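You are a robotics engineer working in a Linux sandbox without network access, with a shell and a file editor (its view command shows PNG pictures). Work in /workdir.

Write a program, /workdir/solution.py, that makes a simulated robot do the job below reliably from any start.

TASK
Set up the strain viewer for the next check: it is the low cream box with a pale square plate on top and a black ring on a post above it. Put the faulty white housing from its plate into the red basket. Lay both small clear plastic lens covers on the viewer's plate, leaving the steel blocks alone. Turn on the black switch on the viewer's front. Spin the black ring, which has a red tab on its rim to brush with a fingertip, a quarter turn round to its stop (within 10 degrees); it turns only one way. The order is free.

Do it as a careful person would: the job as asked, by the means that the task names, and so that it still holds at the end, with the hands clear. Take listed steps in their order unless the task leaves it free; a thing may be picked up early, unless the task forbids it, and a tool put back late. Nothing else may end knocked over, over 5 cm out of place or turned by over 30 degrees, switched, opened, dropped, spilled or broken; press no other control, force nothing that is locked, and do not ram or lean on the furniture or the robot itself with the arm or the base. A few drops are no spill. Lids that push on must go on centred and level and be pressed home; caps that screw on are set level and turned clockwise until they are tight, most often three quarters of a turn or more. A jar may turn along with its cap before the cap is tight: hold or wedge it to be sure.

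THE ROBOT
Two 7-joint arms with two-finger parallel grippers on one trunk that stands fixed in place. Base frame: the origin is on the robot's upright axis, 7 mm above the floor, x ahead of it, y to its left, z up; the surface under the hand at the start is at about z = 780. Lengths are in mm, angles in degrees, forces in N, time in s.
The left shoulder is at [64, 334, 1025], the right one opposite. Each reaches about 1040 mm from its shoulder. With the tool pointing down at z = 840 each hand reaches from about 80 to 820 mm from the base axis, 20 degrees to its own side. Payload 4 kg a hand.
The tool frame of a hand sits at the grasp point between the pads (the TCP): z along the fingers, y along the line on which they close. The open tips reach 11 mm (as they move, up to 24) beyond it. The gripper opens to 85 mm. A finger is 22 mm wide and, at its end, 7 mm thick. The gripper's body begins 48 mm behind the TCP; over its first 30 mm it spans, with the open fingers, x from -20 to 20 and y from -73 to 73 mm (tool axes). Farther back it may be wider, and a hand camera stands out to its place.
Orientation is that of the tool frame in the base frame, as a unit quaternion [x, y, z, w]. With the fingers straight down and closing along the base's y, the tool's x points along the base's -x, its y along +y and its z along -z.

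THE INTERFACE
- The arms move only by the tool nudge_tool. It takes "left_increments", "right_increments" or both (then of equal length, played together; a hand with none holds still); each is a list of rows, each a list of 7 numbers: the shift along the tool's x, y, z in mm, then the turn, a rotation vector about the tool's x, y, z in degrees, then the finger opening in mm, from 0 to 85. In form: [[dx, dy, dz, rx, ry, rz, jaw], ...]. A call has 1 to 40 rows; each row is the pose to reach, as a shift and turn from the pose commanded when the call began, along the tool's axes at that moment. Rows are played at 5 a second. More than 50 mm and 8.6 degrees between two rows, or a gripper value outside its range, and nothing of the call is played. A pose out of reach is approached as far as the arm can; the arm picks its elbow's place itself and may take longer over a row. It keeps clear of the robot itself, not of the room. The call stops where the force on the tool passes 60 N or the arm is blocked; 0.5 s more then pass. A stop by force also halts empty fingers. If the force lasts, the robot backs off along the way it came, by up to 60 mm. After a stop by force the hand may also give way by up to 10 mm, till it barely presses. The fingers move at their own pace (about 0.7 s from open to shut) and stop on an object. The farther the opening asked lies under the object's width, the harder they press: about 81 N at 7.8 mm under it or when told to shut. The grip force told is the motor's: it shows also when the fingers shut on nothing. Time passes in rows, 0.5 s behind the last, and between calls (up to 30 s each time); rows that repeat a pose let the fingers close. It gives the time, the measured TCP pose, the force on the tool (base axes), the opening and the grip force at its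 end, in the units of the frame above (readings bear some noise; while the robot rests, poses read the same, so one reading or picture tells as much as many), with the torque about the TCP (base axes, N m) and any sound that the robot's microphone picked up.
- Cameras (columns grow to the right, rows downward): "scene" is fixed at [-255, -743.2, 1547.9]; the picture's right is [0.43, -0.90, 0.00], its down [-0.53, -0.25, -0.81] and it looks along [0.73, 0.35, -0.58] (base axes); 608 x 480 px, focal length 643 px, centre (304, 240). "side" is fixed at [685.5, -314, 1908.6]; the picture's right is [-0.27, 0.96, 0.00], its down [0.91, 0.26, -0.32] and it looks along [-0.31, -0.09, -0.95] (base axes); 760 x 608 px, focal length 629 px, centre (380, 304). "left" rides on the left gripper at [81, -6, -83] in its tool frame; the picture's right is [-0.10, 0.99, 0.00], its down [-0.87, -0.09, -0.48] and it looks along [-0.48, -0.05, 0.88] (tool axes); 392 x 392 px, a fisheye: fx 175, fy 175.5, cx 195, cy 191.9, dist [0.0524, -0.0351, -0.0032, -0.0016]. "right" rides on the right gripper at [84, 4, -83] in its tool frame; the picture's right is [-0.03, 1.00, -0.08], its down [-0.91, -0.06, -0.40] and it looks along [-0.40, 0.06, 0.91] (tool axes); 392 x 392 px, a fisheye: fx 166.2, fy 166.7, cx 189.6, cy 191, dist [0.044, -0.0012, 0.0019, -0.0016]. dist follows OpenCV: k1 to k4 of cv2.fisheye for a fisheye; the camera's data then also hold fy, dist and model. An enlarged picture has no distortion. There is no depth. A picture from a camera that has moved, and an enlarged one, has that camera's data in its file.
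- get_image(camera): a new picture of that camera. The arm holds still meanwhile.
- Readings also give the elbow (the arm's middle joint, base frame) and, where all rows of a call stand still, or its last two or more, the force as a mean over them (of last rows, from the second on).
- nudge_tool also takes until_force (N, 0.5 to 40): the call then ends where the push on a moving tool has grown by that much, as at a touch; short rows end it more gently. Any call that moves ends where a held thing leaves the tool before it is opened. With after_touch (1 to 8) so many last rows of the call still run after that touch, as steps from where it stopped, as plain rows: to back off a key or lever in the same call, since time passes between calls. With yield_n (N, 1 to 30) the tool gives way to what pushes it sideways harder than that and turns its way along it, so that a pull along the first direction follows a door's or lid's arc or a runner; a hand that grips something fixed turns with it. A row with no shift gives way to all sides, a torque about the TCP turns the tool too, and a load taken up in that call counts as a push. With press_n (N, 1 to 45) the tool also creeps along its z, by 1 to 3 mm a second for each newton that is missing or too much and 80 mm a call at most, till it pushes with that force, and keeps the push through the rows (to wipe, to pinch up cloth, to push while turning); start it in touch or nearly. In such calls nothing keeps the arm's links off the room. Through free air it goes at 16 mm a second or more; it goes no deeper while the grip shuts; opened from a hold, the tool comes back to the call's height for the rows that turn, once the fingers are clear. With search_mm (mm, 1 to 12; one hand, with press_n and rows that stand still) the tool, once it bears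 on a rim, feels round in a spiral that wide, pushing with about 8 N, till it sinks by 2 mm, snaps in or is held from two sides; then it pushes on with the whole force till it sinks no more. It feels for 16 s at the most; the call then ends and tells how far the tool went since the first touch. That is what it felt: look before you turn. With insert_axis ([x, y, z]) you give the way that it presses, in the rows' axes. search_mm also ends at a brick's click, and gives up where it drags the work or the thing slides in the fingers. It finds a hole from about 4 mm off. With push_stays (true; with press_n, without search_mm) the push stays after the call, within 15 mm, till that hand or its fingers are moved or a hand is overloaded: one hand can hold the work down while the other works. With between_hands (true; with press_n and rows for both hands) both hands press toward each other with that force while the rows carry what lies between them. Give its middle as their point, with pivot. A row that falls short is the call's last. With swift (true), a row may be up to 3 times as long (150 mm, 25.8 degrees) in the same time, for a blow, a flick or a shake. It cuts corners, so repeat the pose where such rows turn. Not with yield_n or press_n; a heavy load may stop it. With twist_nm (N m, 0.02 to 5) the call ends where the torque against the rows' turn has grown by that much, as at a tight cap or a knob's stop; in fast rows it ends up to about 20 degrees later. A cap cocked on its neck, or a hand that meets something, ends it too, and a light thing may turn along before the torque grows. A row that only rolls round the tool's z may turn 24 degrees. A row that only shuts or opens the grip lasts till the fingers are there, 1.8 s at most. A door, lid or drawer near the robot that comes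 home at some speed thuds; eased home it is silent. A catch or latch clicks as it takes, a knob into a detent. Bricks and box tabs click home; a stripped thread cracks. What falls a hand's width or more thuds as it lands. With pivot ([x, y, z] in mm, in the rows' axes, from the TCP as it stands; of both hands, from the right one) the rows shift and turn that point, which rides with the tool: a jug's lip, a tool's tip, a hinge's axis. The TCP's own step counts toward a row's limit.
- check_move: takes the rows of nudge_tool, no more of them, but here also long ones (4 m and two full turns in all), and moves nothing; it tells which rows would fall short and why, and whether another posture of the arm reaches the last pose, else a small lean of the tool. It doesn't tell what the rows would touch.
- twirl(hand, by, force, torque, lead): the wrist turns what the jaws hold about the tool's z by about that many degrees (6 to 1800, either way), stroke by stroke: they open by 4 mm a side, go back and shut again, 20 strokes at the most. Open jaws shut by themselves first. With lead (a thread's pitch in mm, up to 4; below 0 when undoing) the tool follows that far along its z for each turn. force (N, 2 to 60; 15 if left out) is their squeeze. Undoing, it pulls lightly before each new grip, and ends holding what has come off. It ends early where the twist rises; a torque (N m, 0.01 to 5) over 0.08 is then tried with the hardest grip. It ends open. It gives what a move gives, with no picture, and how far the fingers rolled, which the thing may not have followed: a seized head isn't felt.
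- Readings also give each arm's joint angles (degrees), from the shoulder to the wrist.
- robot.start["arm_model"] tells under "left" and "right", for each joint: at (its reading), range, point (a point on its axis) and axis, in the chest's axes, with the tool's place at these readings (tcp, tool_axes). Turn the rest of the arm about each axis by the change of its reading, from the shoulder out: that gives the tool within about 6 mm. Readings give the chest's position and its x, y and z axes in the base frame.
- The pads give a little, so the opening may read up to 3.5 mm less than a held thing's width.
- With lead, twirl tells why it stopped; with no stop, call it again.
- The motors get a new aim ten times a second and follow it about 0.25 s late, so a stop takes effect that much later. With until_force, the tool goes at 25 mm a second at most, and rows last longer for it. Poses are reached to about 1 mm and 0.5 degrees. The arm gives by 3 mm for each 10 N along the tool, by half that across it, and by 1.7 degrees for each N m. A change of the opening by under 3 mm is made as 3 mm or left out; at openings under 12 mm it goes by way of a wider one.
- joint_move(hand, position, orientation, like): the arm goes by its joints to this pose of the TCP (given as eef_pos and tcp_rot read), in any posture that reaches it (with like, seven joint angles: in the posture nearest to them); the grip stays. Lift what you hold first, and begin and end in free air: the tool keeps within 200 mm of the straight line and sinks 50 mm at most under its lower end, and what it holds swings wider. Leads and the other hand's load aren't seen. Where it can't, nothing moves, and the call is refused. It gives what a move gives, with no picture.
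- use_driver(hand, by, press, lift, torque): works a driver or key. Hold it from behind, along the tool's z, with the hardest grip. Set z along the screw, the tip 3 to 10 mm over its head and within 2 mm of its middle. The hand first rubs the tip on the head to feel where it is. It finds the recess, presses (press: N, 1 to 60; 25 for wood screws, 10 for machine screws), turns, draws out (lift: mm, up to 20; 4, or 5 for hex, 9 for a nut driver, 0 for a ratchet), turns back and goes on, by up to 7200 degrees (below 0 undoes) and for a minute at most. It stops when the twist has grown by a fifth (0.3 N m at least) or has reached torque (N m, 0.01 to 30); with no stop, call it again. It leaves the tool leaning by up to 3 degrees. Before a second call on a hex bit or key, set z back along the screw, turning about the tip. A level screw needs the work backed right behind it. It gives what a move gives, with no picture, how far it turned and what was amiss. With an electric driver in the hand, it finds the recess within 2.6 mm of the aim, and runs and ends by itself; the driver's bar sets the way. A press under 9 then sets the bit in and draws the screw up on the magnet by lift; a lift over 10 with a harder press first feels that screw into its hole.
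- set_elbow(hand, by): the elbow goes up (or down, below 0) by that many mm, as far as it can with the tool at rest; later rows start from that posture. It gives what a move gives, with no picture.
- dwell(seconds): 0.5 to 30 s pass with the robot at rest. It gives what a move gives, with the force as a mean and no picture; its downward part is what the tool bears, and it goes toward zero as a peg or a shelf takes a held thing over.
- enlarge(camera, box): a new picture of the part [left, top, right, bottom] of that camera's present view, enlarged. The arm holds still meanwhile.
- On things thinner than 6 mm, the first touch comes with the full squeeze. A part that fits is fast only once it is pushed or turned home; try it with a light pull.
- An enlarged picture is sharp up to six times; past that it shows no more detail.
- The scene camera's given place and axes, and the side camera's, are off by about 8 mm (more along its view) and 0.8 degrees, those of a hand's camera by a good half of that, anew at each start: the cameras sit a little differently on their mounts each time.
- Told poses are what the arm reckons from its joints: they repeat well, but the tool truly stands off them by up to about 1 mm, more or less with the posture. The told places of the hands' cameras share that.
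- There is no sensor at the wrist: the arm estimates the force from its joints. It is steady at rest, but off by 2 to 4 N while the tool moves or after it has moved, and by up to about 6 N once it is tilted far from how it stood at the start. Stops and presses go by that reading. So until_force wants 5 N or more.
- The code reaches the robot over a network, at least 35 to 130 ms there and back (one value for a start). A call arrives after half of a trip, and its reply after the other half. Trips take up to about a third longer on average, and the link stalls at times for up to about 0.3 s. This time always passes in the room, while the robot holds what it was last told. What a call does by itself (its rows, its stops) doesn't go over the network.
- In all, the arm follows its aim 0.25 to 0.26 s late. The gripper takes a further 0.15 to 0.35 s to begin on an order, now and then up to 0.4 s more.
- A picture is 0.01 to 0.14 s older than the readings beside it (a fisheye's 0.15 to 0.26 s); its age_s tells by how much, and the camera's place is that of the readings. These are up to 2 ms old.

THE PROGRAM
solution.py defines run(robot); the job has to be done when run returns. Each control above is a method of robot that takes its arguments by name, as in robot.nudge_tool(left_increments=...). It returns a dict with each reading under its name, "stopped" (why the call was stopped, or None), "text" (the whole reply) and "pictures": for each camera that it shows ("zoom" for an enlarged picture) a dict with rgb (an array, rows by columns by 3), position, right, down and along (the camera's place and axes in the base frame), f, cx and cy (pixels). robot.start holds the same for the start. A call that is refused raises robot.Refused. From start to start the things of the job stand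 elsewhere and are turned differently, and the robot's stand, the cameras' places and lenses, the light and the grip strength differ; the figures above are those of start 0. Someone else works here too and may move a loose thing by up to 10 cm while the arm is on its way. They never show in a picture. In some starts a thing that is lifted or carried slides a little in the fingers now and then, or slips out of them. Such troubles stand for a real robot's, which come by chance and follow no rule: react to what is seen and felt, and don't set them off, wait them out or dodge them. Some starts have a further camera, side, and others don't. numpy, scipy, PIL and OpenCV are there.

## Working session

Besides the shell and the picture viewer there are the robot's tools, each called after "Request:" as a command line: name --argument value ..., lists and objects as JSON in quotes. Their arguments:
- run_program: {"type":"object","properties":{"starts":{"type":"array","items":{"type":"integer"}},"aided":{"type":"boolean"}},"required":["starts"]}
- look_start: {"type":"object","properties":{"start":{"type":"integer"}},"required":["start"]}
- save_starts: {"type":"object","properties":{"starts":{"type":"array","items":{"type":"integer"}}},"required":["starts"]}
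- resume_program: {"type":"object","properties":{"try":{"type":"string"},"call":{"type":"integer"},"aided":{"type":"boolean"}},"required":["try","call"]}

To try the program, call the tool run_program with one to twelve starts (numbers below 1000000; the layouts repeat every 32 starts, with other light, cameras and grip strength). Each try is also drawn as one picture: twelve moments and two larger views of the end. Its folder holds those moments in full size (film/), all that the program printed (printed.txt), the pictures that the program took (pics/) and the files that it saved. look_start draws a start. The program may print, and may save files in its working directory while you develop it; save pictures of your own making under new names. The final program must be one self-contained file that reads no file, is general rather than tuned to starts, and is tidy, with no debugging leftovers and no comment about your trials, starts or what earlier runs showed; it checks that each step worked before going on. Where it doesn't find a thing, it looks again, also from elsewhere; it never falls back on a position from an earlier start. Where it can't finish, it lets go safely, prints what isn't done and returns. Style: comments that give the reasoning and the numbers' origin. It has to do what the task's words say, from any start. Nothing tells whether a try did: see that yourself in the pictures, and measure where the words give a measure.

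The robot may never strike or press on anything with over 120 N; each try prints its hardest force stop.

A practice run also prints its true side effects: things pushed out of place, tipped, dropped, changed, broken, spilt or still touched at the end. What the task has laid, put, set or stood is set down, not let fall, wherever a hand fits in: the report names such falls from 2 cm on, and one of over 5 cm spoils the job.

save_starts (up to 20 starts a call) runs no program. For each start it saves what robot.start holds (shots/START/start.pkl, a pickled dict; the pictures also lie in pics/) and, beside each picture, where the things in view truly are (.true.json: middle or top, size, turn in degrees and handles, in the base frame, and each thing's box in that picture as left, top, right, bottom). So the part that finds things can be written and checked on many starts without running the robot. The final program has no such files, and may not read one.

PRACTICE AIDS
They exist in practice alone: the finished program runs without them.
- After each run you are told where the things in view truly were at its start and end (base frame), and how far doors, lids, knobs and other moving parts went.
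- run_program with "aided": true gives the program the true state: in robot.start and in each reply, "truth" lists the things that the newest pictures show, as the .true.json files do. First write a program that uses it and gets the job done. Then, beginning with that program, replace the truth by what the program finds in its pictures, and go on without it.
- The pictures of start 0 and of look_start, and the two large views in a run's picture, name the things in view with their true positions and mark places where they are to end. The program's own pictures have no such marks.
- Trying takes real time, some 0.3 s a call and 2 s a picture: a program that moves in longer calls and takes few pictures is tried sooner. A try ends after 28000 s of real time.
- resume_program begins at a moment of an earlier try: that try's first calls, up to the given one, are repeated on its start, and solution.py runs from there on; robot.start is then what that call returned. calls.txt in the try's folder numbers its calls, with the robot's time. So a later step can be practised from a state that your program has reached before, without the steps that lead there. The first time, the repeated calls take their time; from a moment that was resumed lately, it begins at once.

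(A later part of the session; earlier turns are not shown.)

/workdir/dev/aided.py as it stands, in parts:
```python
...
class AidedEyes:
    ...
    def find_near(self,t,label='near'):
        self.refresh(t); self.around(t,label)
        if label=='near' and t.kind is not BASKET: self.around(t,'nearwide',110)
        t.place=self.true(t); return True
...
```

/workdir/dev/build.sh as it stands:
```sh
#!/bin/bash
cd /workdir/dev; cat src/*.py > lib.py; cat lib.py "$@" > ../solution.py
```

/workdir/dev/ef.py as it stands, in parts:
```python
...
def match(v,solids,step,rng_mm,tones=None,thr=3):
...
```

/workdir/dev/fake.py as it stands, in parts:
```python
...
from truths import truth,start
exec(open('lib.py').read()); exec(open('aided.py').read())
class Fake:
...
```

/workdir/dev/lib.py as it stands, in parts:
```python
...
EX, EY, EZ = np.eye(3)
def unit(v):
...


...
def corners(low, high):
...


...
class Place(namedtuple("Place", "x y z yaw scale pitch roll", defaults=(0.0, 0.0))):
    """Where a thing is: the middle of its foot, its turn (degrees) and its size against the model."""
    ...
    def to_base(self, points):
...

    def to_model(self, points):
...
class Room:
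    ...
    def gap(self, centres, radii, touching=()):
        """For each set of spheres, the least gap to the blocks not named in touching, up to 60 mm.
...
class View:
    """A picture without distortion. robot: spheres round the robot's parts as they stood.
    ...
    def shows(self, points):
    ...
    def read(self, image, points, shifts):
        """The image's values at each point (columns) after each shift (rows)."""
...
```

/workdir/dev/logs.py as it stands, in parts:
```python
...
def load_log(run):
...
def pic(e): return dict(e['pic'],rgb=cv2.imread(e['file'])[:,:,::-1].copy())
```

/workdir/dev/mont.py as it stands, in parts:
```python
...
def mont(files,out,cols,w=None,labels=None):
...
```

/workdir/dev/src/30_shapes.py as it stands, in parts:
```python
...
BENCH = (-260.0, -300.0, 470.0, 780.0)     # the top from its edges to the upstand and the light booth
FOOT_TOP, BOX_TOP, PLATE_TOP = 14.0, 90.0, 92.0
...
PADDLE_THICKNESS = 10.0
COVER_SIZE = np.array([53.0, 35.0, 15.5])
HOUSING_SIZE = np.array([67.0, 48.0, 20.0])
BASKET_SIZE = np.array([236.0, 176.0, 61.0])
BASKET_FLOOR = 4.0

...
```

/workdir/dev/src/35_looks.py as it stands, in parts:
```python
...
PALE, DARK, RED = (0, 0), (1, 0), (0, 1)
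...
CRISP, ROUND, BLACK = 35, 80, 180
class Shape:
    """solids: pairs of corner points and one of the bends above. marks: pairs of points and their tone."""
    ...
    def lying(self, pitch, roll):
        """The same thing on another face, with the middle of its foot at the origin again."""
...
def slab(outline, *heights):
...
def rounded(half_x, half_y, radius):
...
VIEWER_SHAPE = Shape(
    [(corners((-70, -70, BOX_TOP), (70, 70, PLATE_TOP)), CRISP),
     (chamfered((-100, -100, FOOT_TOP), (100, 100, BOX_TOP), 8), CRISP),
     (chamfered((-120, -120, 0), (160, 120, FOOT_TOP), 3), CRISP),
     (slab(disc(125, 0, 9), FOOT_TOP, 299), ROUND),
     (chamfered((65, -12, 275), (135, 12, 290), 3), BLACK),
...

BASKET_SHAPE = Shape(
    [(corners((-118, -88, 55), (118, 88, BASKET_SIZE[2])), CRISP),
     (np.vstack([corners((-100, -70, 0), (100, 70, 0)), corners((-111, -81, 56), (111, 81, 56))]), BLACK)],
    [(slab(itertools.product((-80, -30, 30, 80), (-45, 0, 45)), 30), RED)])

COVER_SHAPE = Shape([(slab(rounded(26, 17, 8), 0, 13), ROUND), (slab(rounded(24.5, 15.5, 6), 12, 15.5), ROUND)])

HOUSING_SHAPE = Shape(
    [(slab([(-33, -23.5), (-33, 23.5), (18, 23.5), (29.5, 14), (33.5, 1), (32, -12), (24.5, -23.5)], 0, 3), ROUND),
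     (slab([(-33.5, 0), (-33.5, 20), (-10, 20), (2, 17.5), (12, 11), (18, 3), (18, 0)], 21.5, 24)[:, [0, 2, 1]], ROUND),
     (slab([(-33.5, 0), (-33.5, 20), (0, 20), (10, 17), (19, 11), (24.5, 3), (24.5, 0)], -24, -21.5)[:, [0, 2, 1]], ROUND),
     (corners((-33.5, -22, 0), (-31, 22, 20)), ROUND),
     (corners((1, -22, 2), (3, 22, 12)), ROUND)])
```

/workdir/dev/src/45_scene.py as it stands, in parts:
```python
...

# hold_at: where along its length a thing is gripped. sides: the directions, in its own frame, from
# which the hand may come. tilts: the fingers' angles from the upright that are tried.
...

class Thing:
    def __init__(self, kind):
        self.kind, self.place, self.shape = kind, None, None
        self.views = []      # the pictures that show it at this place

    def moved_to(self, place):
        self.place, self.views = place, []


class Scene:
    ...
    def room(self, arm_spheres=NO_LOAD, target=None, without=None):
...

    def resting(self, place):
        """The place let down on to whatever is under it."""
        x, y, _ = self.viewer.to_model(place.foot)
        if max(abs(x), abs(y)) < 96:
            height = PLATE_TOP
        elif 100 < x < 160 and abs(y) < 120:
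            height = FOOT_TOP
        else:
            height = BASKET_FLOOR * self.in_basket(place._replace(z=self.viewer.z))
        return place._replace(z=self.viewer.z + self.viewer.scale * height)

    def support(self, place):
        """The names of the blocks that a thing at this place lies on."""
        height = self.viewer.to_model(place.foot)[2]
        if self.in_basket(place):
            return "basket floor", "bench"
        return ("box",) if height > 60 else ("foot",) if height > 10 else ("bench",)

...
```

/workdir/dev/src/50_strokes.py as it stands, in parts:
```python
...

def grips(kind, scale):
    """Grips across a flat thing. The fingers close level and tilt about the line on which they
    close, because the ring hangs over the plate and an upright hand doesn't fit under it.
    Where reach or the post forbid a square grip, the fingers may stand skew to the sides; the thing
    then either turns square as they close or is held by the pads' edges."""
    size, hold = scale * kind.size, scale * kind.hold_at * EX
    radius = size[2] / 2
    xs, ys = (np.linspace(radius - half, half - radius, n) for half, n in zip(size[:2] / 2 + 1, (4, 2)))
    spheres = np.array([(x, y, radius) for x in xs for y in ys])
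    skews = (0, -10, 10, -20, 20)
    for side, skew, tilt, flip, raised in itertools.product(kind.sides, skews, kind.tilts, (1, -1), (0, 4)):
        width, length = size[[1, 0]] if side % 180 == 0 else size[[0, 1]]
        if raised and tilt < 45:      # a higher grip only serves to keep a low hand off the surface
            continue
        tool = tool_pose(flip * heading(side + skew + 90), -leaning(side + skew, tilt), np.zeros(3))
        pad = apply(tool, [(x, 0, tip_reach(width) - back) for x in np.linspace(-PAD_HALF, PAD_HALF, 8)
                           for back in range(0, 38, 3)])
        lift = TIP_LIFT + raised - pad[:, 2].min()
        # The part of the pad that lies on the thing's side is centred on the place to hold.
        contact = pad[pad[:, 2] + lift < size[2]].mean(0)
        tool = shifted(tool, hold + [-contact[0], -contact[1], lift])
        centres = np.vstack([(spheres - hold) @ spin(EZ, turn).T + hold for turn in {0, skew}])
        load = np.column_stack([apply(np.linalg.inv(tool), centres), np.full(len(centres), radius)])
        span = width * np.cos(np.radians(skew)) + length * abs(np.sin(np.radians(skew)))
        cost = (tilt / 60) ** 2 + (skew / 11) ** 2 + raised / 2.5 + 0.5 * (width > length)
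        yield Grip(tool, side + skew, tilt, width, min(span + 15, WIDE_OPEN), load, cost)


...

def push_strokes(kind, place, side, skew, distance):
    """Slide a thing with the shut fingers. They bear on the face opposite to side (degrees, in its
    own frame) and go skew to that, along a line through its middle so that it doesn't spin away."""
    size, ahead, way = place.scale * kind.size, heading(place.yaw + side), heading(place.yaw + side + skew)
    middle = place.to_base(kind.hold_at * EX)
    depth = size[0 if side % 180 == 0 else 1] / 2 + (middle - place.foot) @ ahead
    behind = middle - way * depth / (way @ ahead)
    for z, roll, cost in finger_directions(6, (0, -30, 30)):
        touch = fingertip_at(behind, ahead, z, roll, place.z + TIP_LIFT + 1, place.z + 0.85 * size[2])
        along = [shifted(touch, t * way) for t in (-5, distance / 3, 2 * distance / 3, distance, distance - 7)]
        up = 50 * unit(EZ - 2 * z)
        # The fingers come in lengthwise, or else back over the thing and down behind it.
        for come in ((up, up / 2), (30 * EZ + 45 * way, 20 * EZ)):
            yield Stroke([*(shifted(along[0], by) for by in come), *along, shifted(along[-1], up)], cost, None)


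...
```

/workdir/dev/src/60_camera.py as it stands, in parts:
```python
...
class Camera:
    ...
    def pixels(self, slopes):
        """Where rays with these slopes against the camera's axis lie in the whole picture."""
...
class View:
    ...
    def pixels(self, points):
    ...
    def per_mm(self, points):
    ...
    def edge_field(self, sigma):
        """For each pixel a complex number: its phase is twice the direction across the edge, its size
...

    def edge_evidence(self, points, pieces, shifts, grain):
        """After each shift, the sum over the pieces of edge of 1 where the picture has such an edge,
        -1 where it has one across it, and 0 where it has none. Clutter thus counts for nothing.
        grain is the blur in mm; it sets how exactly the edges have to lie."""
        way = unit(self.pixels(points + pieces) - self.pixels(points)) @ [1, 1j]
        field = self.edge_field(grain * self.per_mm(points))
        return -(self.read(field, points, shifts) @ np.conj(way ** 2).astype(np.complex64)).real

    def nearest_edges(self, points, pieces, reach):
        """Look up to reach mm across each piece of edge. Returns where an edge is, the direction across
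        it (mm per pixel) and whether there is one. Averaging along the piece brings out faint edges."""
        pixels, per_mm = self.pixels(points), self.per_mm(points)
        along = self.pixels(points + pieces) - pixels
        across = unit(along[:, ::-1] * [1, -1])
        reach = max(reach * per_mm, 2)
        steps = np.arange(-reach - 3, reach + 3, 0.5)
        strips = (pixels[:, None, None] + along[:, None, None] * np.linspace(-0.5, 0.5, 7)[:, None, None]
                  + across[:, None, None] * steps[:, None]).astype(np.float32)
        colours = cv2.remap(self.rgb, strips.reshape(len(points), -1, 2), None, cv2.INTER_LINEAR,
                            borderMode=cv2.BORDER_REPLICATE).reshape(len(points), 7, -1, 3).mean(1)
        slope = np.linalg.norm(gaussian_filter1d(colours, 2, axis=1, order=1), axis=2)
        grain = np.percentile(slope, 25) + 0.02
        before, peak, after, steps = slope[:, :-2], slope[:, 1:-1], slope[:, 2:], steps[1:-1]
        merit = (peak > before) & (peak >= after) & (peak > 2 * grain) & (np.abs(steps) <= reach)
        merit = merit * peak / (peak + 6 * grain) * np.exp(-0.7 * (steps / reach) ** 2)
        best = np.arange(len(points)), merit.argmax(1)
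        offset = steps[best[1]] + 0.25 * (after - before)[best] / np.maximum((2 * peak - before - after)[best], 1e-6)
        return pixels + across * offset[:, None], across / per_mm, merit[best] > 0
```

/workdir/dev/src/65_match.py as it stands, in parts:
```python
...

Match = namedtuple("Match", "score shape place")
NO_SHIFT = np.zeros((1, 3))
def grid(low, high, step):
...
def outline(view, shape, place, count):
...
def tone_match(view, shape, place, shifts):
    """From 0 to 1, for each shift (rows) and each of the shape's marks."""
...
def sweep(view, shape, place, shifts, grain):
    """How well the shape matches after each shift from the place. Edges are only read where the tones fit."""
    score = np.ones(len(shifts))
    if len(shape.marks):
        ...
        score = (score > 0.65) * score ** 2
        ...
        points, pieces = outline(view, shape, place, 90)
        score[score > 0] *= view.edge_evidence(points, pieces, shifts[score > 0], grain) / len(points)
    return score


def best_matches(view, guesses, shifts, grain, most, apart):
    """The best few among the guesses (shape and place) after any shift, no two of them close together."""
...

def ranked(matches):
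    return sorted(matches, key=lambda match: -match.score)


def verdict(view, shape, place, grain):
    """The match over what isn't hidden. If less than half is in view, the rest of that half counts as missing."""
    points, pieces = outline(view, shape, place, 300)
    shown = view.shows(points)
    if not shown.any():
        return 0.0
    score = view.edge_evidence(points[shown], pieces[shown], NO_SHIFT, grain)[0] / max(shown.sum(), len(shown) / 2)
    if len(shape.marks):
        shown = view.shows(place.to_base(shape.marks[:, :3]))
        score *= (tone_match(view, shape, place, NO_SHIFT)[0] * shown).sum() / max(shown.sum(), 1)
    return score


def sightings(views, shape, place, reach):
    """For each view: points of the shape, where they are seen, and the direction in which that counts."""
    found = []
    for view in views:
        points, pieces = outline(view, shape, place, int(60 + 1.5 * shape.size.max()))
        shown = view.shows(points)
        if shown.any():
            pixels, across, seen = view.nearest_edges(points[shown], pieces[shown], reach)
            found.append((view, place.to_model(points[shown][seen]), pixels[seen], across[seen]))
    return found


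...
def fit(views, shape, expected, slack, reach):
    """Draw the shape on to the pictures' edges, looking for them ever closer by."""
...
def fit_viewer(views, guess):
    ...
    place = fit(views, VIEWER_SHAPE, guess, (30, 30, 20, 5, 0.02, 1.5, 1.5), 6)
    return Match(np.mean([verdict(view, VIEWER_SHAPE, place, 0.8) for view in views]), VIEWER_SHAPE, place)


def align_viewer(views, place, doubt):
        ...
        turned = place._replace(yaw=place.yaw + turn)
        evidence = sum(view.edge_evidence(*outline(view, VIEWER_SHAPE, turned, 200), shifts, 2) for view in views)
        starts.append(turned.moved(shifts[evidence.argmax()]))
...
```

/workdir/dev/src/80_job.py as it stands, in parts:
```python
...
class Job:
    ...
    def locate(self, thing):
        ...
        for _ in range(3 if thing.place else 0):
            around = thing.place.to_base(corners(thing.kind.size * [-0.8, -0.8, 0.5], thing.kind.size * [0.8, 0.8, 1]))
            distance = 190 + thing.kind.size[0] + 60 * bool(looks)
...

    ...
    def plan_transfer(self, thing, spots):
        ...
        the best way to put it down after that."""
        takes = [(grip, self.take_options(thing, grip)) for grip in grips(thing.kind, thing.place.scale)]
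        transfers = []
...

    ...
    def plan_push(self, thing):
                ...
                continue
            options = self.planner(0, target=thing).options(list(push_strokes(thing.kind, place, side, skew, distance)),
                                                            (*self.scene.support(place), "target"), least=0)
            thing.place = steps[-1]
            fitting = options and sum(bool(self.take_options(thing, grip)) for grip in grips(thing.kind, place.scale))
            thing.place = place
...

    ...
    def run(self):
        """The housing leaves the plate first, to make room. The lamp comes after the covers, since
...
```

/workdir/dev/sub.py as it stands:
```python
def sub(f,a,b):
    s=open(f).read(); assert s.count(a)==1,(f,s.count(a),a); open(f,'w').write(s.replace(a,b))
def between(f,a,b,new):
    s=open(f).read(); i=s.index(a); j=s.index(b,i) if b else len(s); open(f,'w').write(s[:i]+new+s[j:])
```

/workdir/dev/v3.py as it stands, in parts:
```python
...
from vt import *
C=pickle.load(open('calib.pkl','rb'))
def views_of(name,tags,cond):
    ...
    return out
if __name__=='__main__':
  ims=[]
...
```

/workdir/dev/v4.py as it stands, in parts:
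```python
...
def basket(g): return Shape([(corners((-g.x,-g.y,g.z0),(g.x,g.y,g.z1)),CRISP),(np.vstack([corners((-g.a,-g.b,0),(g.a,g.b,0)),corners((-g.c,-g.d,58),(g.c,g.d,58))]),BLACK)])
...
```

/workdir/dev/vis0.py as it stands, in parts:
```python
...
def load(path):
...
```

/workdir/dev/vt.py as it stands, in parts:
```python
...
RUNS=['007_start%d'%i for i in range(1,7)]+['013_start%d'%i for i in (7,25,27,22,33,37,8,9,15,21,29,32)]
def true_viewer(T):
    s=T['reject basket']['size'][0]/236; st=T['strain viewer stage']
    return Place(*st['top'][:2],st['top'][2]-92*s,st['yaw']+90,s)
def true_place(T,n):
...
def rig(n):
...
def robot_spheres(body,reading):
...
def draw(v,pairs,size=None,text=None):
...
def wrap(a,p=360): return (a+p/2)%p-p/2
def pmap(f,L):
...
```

```bash
cd /workdir/dev; python3 - <<'E'
from sub import *
between('src/35_looks.py','BASKET_SHAPE = Shape(',None,'''BASKET_SHAPE = Shape(
    [(corners((-118, -88, 58), (118, 88, 61)), CRISP),
     (np.vstack([corners((-93, -64, 0), (93, 64, 0)), corners((-111, -81, 59), (111, 81, 59))]), BLACK)],
    [(slab(itertools.product((-80, -30, 30, 80), (-45, 0, 45)), 30), RED)])

COVER_SHAPE = Shape([(slab(rounded(26.7, 17.8, 6), 0, 12.5), ROUND), (slab(rounded(24, 15, 6), 11.5, 16), ROUND)])

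HOUSING_SHAPE = Shape(     # floor, left wall, right wall, end wall, rib
    [(slab([(-33, -23.5), (-33, 23.5), (18, 23.5), (29.3, 14.7), (33.7, 2), (32.3, -12.5), (24, -23.5)], 0, 3), ROUND),
     (slab([(-33.5, 0), (-33.5, 20), (-10, 20), (2, 17.5), (12, 11), (18, 2), (18, 0)], 21, 24)[:, [0, 2, 1]], ROUND),
     (slab([(-33.5, 0), (-33.5, 20), (0, 20), (10, 17), (19, 11), (24, 3.5), (24, 0)], -24, -21)[:, [0, 2, 1]], ROUND),
     (corners((-33.5, -23.5, 0), (-30.5, 23.5, 19.7)), ROUND),
     (corners((1, -22, 2), (3, 22, 10)), ROUND)])


''')
between('src/45_scene.py','# hold_at: where','class Thing','''# shapes: the thing on each face that it can lie on. period: the turn after which it looks the same.
# step: of the sweeps for it, in mm. hold_at: where along its length it is gripped. sides: the
# directions, in its own frame, from which the hand may come. tilts: the fingers' angles from the upright.
Kind = namedtuple("Kind", "name shapes period step hold_at sides tilts")
HOUSING = Kind("housing", [HOUSING_SHAPE.lying(*way) for way in ((0, 0), (0, 180), (14, 180), (0, 90), (0, -90))],
               360, 3.0, -8.0, (0, 180), (5, 20, 30, 37, 44, 50, 57, 64))     # held by its two tall walls
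COVER = Kind("lens cover", [COVER_SHAPE.lying(0, roll) for roll in (0, 180, 90, -90)],
             180, 3.0, 0.0, (0, 90, 180, 270), (5, 20, 30, 37, 44, 57))
BASKET = Kind("basket", [BASKET_SHAPE], 180, 8.0, 0.0, (), ())


''')
between('src/45_scene.py','    def resting(self','    def support','''    def let_down(self, points, with_basket=True):
        """The points let down on to whatever is under them."""
        x, y, _ = self.viewer.to_model(points).T
        heights = np.select([np.maximum(abs(x), abs(y)) < 96, (100 < x) & (x < 160) & (abs(y) < 120)], [PLATE_TOP, FOOT_TOP])
        if with_basket and self.basket.place:
            heights += BASKET_FLOOR * (np.abs(self.basket.place.to_model(points))[:, :2] < (95, 65)).all(1)
        return self.viewer.to_base(np.column_stack([x, y, heights]))

    def resting(self, place):
        return place._replace(z=self.let_down([place.foot])[0, 2])

    def possible_feet(self, thing, points):
        """Those of the points, let down, at which the thing could lie. This rules out the other cover
        and the corner with the steel blocks."""
        feet = self.let_down(points, thing is not self.basket)
        spots = self.viewer.to_model(feet)[:, :2]
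        on_bench = ((spots > BENCH[:2]) & (spots < BENCH[2:])).all(1)
        return feet[on_bench & (self.room(without=thing).gap(feet[:, None] + 12 * EZ, np.zeros(1), ("lead",)) > 6)]

''')
sub('src/45_scene.py','self.kind, self.place, self.shape = kind, None, None','self.kind, self.place, self.shape = kind, None, kind.shapes[0]')
import re
for f in ('src/45_scene.py','src/80_job.py','aided.py'):
    s=open(f).read(); s=s.replace('.kind.size','.shape.size').replace('grips(thing.kind, thing.place.scale)','grips(thing)').replace('grips(thing.kind, place.scale)','grips(thing)').replace('push_strokes(thing.kind, place,','push_strokes(thing,'); open(f,'w').write(s)
sub('src/50_strokes.py','def grips(kind, scale):','def grips(thing):')
sub('src/50_strokes.py','    size, hold = scale * kind.size, scale * kind.hold_at * EX','    kind, scale = thing.kind, thing.place.scale\n    size, hold = scale * thing.shape.size, scale * kind.hold_at * EX')
sub('src/50_strokes.py','def push_strokes(kind, place, side','def push_strokes(thing, side')
sub('src/50_strokes.py','    size, ahead, way = place.scale * kind.size,','    kind, place = thing.kind, thing.place\n    size, ahead, way = place.scale * thing.shape.size,')
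sub('src/30_shapes.py','COVER_SIZE = np.array([53.0, 35.0, 15.5])\nHOUSING_SIZE = np.array([67.0, 48.0, 20.0])\nBASKET_SIZE = np.array([236.0, 176.0, 61.0])\n','')
sub('src/30_shapes.py','BASKET_SIZE[2]','61')
open('src/65_match.py','a').write('''def fit_thing(views, kind, shape, guess):
    """Its height is known from what it lies on; it may be canted by the plate's edge of 2 mm."""
    place = fit(views, shape, guess, (8, 8, 0.7, 8, 0, 1.5, 1.5), 1.2 * kind.step)
    return Match(verdict(views[-1], shape, place, 0.12 * kind.step), shape, place)


def thing_matches(view, kind, feet, scale):
    """The best fits of a thing that lies at one of these points, on any face and turned any way."""
    feet = feet[view.shows(feet + kind.shapes[0].size[2] * EZ)] if len(feet) > 400 else feet
    if not len(feet):
        return []
    middle, matches = Place(*feet.mean(0), 0, scale), []
    for shape in kind.shapes:
        guesses = [(shape, middle._replace(yaw=yaw)) for yaw in range(0, kind.period, 9)]
        matches += best_matches(view, guesses, feet - middle.foot, 0.33 * kind.step, 4, 1.5 * kind.step)
    return ranked(fit_thing([view], kind, shape, place) for _, shape, place in ranked(matches)[:10])


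''')
E
cat > v5.py <<'E'
from vt import *
C=pickle.load(open('calib.pkl','rb'))
def setup(run):
    n=int(run.split('start')[1]); body,cams=rig(n); L=load_log(run); sc=Scene(); sc.viewer=Place(*C[run][0])
    for k,c in cams.items(): c.error=C[run][1][k]
    sc.basket.place=true_place(L[0]['T'],'reject basket')
    def view(e,basket=False): return View(cams[e['cam']],pic(e),robot_spheres(body,e['reading']),[(VIEWER_SHAPE,sc.viewer)])
    return n,L,sc,view
def one(run):
    n,L,sc,view=setup(run); out=[]; rg=np.random.default_rng(0)
    for i,e in enumerate(L):
        if e['tag'] not in TAGS or (e['cam']=='scene')!=(CAM=='scene') : continue
        name=e['label'][1]; t={'f':sc.housing,'r':sc.basket}.get(name[0],sc.covers[0]); tp=true_place(e['T'],name); v=view(e); t0=time.time()
        half=110 if e['tag']=='nearwide' else 7*t.kind.step
        M=thing_matches(v,t.kind,sc.possible_feet(t,tp.foot+rg.normal(0,2,3)+grid((-half,-half,0),(half,half,0),t.kind.step)),sc.viewer.scale)
        ok=lambda m:np.linalg.norm((m.place.foot-tp.foot)[:2])<6 and abs(wrap(m.place.yaw-tp.yaw,t.kind.period))<7
        g=[m for m in M if ok(m)]; b=[m for m in M if not ok(m)]
        gs=g[0].score if g else 0; bs=b[0].score if b else 0
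        out.append(dict(n=n,i=i,tag=e['tag'],name=name[:4],g=gs,b=bs,tilt=e['T'][name]['tilt'],sh=t.kind.shapes.index(M[0].shape) if M else -1,dt=time.time()-t0,
            im=draw(v,[m[1:] for m in M[:1]],390,f'{n}/{i} {gs:.2f} {bs:.2f}') if gs<.45 or bs>gs-.03 else None))
    return out
if __name__=='__main__':
    CAM=sys.argv[1]; TAGS=sys.argv[2:]
    O=sum(pmap(one,RUNS),[]); import collections
    for tag in TAGS:
        for nm in ('faul','samp','dull','reje'):
            X=[o for o in O if o['tag']==tag and o['name']==nm]
            if X: print(tag,nm,len(X),'good',np.sort([o['g'] for o in X])[:8],np.median([o['g'] for o in X]).round(2),'bad',np.sort([o['b'] for o in X])[-6:],'t',np.mean([o['dt'] for o in X]).round(1),dict(collections.Counter((round(o['tilt'],-1),o['sh']) for o in X)))
    I=[o['im'] for o in O if o['im'] is not None]; print(len(I))
    if I: mont(I[:16],'m1.png',4)
E
./build.sh aided.py; export OMP_NUM_THREADS=1 OPENBLAS_NUM_THREADS=1; time python3 v5.py hand near confirm nearwide
```

```text
near faul 47 good [0.42 0.44 0.45 0.48 0.5  0.53 0.53 0.55] 0.65 bad [0.47 0.48 0.49 0.51 0.52 0.56] t 0.3 {(180, 1): 11, (0, 1): 2, (0, 0): 33, (160, 2): 1}
near samp 39 good [0.43 0.46 0.55 0.55 0.55 0.56 0.56 0.56] 0.63 bad [0.39 0.4  0.41 0.43 0.48 0.54] t 0.2 {(0, 1): 17, (0, 0): 22}
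near dull 52 good [0.56 0.62 0.63 0.64 0.65 0.65 0.65 0.65] 0.72 bad [0.46 0.46 0.47 0.49 0.5  0.61] t 0.2 {(0, 0): 40, (180, 1): 2, (0, 1): 8, (90, 3): 2}
confirm faul 30 good [0.47 0.48 0.48 0.53 0.55 0.57 0.57 0.58] 0.63 bad [0.53 0.53 0.54 0.62 0.62 0.71] t 0.3 {(180, 1): 5, (0, 0): 23, (160, 2): 1, (0, 2): 1}
confirm samp 21 good [0.44 0.45 0.48 0.51 0.52 0.53 0.53 0.54] 0.57 bad [0.41 0.41 0.42 0.42 0.42 0.44] t 0.2 {(0, 0): 14, (0, 1): 7}
confirm dull 35 good [0.44 0.61 0.63 0.64 0.66 0.67 0.67 0.67] 0.72 bad [0.44 0.45 0.45 0.48 0.48 0.52] t 0.3 {(0, 0): 31, (180, 1): 1, (0, 1): 2, (90, 2): 1}
confirm reje 34 good [0. 0. 0. 0. 0. 0. 0. 0.] 0.64 bad [0.61 0.62 0.67 0.67 0.79 0.86] t 0.2 {(0, 0): 33, (0, -1): 1}
nearwide faul 47 good [0.42 0.46 0.46 0.47 0.5  0.51 0.54 0.54] 0.6 bad [0.66 0.67 0.71 0.71 0.78 0.79] t 1.4 {(180, 3): 1, (180, 1): 10, (0, 2): 8, (0, 4): 3, (0, 1): 1, (0, 0): 16, (0, 3): 7, (160, 2): 1}
nearwide samp 39 good [0.43 0.49 0.49 0.49 0.5  0.51 0.52 0.53] 0.61 bad [0.6  0.62 0.62 0.64 0.68 0.73] t 0.7 {(0, 0): 19, (0, 1): 18, (0, 2): 2}
nearwide dull 52 good [0.   0.45 0.52 0.54 0.54 0.54 0.54 0.55] 0.62 bad [0.62 0.62 0.63 0.64 0.69 0.77] t 0.8 {(0, 0): 32, (0, 1): 16, (180, 0): 1, (180, 1): 1, (90, 3): 1, (90, 1): 1}
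64
real	1m46.050s
user	3m24.791s
sys	0m1.489s
```

View /workdir/dev/m1.png

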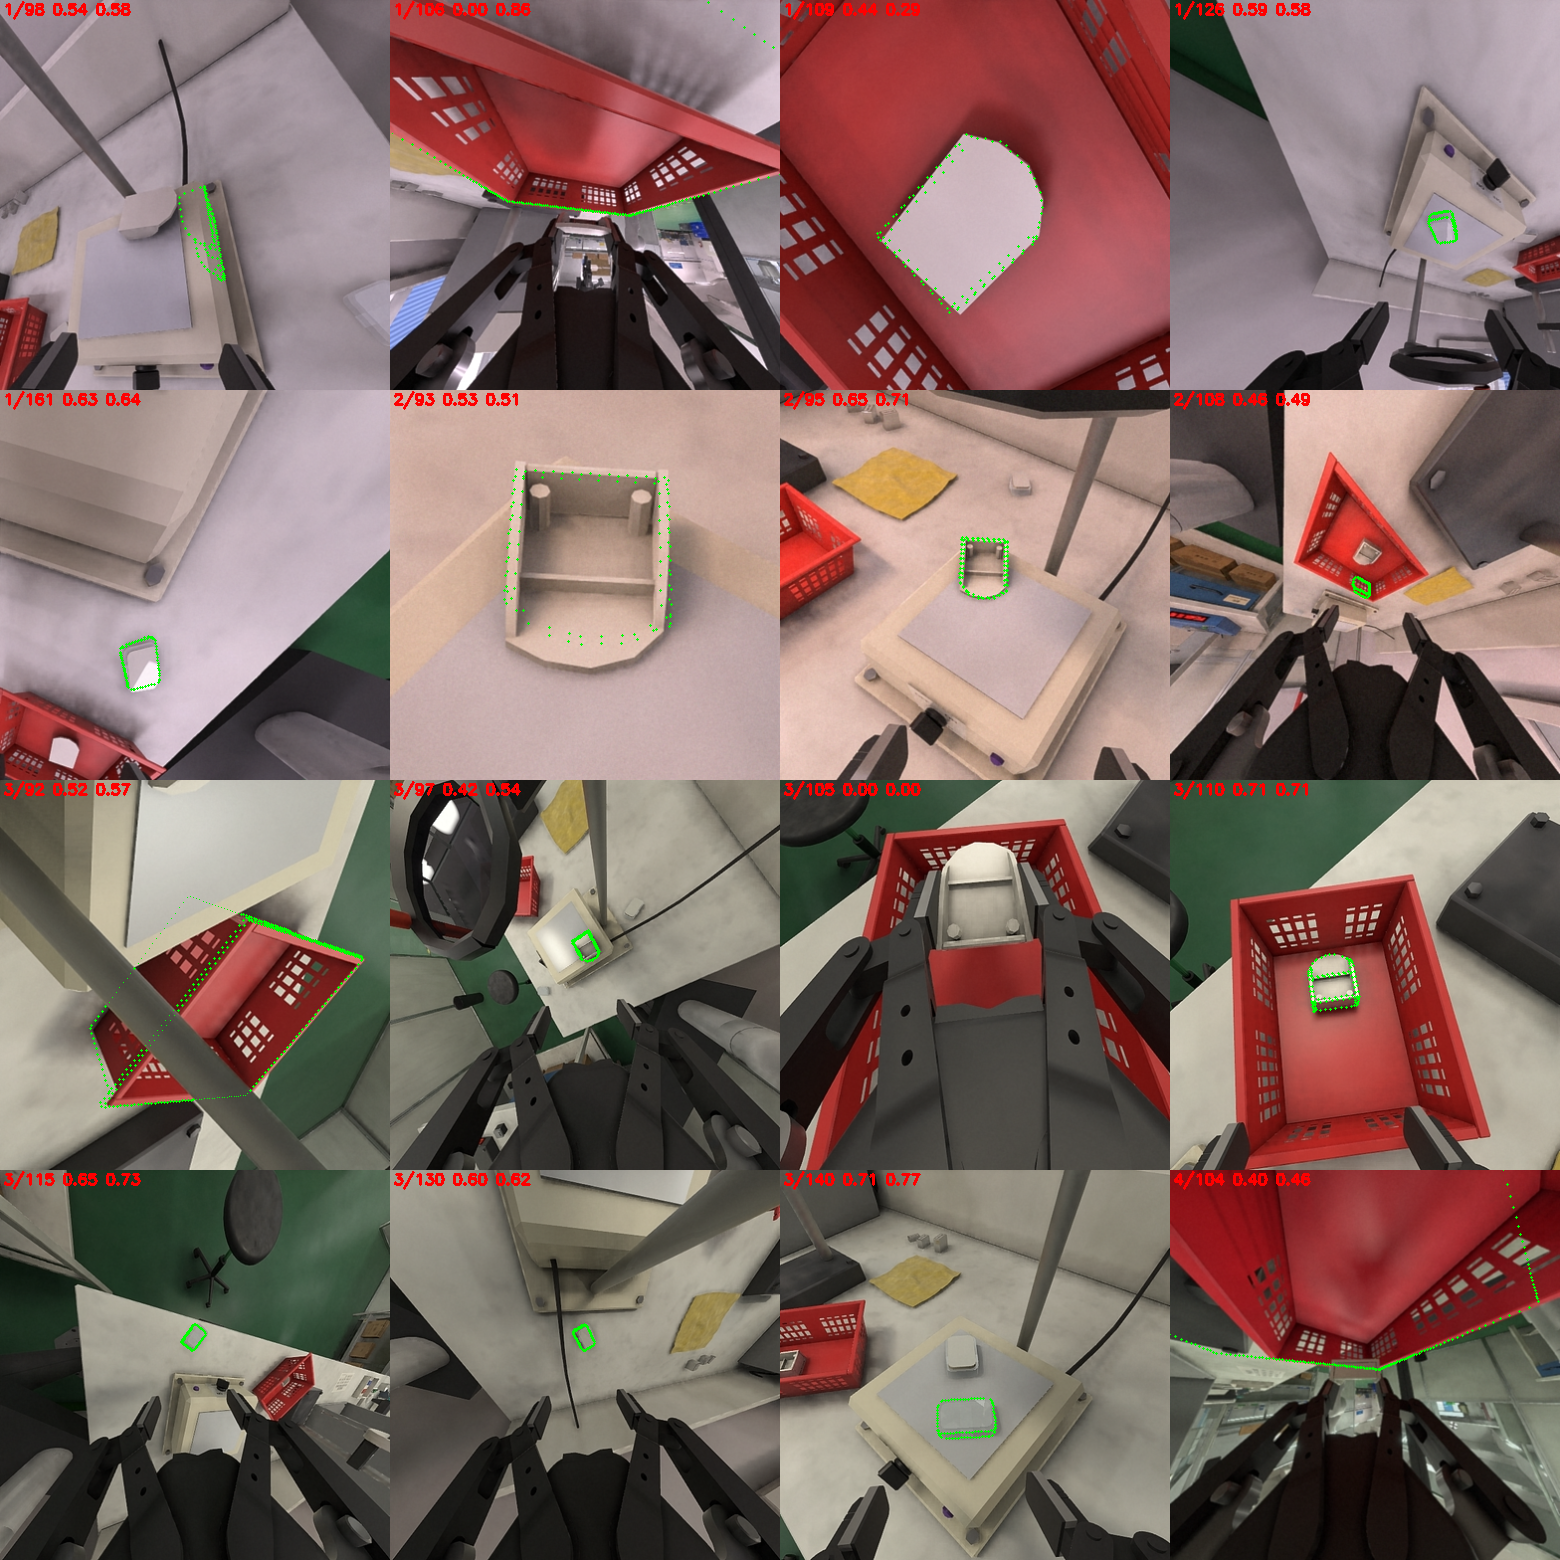

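```bash
cd /workdir/dev; python3 - <<'E'
from sub import *
between('src/65_match.py','def verdict(','def sightings','''def verdict(view, shape, place, grain):
    """The match over what isn't hidden; half of the shape has to be in view for a full score. Edges that
    fall together count once. A long line or a corner of something else can match much of a small
    shape, so the worse half of it, cut in any direction, counts as much as the whole."""
    points, pieces = outline(view, shape, place, 300)
    shown = view.shows(points)
    if shown.sum() < 10:
        return Match(0.0, shape, place)
    evidence = view.edge_evidence(points[shown], pieces[shown], NO_SHIFT, grain)[0]
    spots = view.pixels(points[shown]) @ [1, 1j] / view.per_mm(points)
    spread = max(np.linalg.norm(pieces[0]), 4 * grain)
    lengths = spread / np.exp(-np.pi * np.abs((spots[:, None] - spots) / spread) ** 2 / 2).sum(1)
    ways, cuts = view.directions(points[shown], pieces[shown]), np.exp(1j * np.radians(np.arange(0, 360, 30)))[:, None]
    halves = lengths * (np.vstack([(spots - spots.mean()) * cuts, ways ** 2 * cuts]).real > 0)
    score = (lengths @ evidence / lengths.sum() + (halves @ evidence / (halves.sum(1) + 1e-9)).min()) / 2
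    score *= min(2 * shown.mean(), 1)
    if len(shape.marks):
        shown = view.shows(place.to_base(shape.marks[:, :3]))
        score *= tone_match(view, shape, place, NO_SHIFT)[0] @ shown / max(shown.sum(), 1)
    return Match(score, shape, place, lengths.sum())


''')
sub('src/65_match.py','Match = namedtuple("Match", "score shape place")','''# score: from 0 for chance to 1 for a perfect match. length: mm of edge that it was taken over.
Match = namedtuple("Match", "score shape place length", defaults=(1.0,))''')
sub('src/65_match.py','''def ranked(matches):
    return sorted(matches, key=lambda match: -match.score)''','''def ranked(matches):
    """Of two equally good matches, the one that explains more edges is the likelier."""
    return sorted(matches, key=lambda match: (0.2 - match.score) * match.length)''')
sub('src/65_match.py','shifts[score > 0], grain) / len(points)','shifts[score > 0], grain).mean(1)')
sub('src/65_match.py','shifts, 2) for view in views)','shifts, 2).sum(1) for view in views)')
sub('src/65_match.py','verdict(view, VIEWER_SHAPE, place, 0.8) for','verdict(view, VIEWER_SHAPE, place, 0.8).score for')
sub('src/65_match.py','return Match(verdict(views[-1], shape, place, 0.12 * kind.step), shape, place)','return verdict(views[-1], shape, place, 0.12 * kind.step)')
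sub('src/65_match.py','0.33 * kind.step, 4, 1.5 * kind.step)\n    return ranked(fit_thing([view], kind, shape, place) for _, shape, place in ranked(matches)[:10])','0.33 * kind.step, 3, 1.5 * kind.step)\n    return ranked(fit_thing([view], kind, match.shape, match.place) for match in matches)')
between('src/60_camera.py','    def edge_evidence','    def nearest_edges','''    def directions(self, points, pieces):
        """How pieces of edge run in the picture, as complex numbers."""
        return unit(self.pixels(points + pieces) - self.pixels(points)) @ [1, 1j]

    def edge_evidence(self, points, pieces, shifts, grain):
        """For each piece of edge after each shift: 1 where the picture has such an edge, -1 where it has
        one across it, and 0 where it has none. Clutter thus adds up to nothing. grain is the blur in mm;
        it sets how exactly the edges have to lie."""
        field = self.edge_field(grain * self.per_mm(points))
        return (self.read(field, points, shifts) * np.conj(-self.directions(points, pieces) ** 2).astype(np.complex64)).real

''')
sub('v5.py',"g=gs,b=bs,","g=gs,b=bs,win=bool(M and ok(M[0])),")
sub('v5.py',"if gs<.45 or bs>gs-.03 else","if t is not sc.basket and (gs<.35 or not ok(M[0])) else")
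sub('v5.py',"'good',","'lost',sum(not o['win'] for o in X),'good',")
sub('v5.py',"v=view(e); t0","v=view(e); sc.covers[1].place=true_place(e['T'],'dull lens cover' if name[0]=='s' else 'sample lens cover'); t0")
E
./build.sh aided.py; export OMP_NUM_THREADS=1 OPENBLAS_NUM_THREADS=1; time python3 v5.py hand near confirm nearwide
```

```text
multiprocessing.pool.RemoteTraceback: 
"""
Traceback (most recent call last):
  File "/workdir/dev/v5.py", line 20, in one
    im=draw(v,[m[1:] for m in M[:1]],390,f'{n}/{i} {gs:.2f} {bs:.2f}') if t is not sc.basket and (gs<.35 or not ok(M[0])) else None))
       ~~~~^^^^^^^^^^^^^^^^^^^^^^^^^^^^^^^^^^^^^^^^^^^^^^^^^^^^^^^^^^^
  File "/workdir/dev/vt.py", line 23, in draw
    for (sh,p),c in zip(pairs,[(0,255,0),(255,0,255),(255,128,0),(0,0,255)]*9):
        ^^^^^^
ValueError: too many values to unpack (expected 2)
"""

The above exception was the direct cause of the following exception:

Traceback (most recent call last):
  File "/workdir/dev/v5.py", line 24, in <module>
    O=sum(pmap(one,RUNS),[]); import collections
  File "/workdir/dev/vt.py", line 34, in pmap
    for r in p.imap(f,L): yield r
             ~~~~~~^^^^^
ValueError: too many values to unpack (expected 2)

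real	0m20.701s
user	0m40.220s
sys	0m0.288s
```

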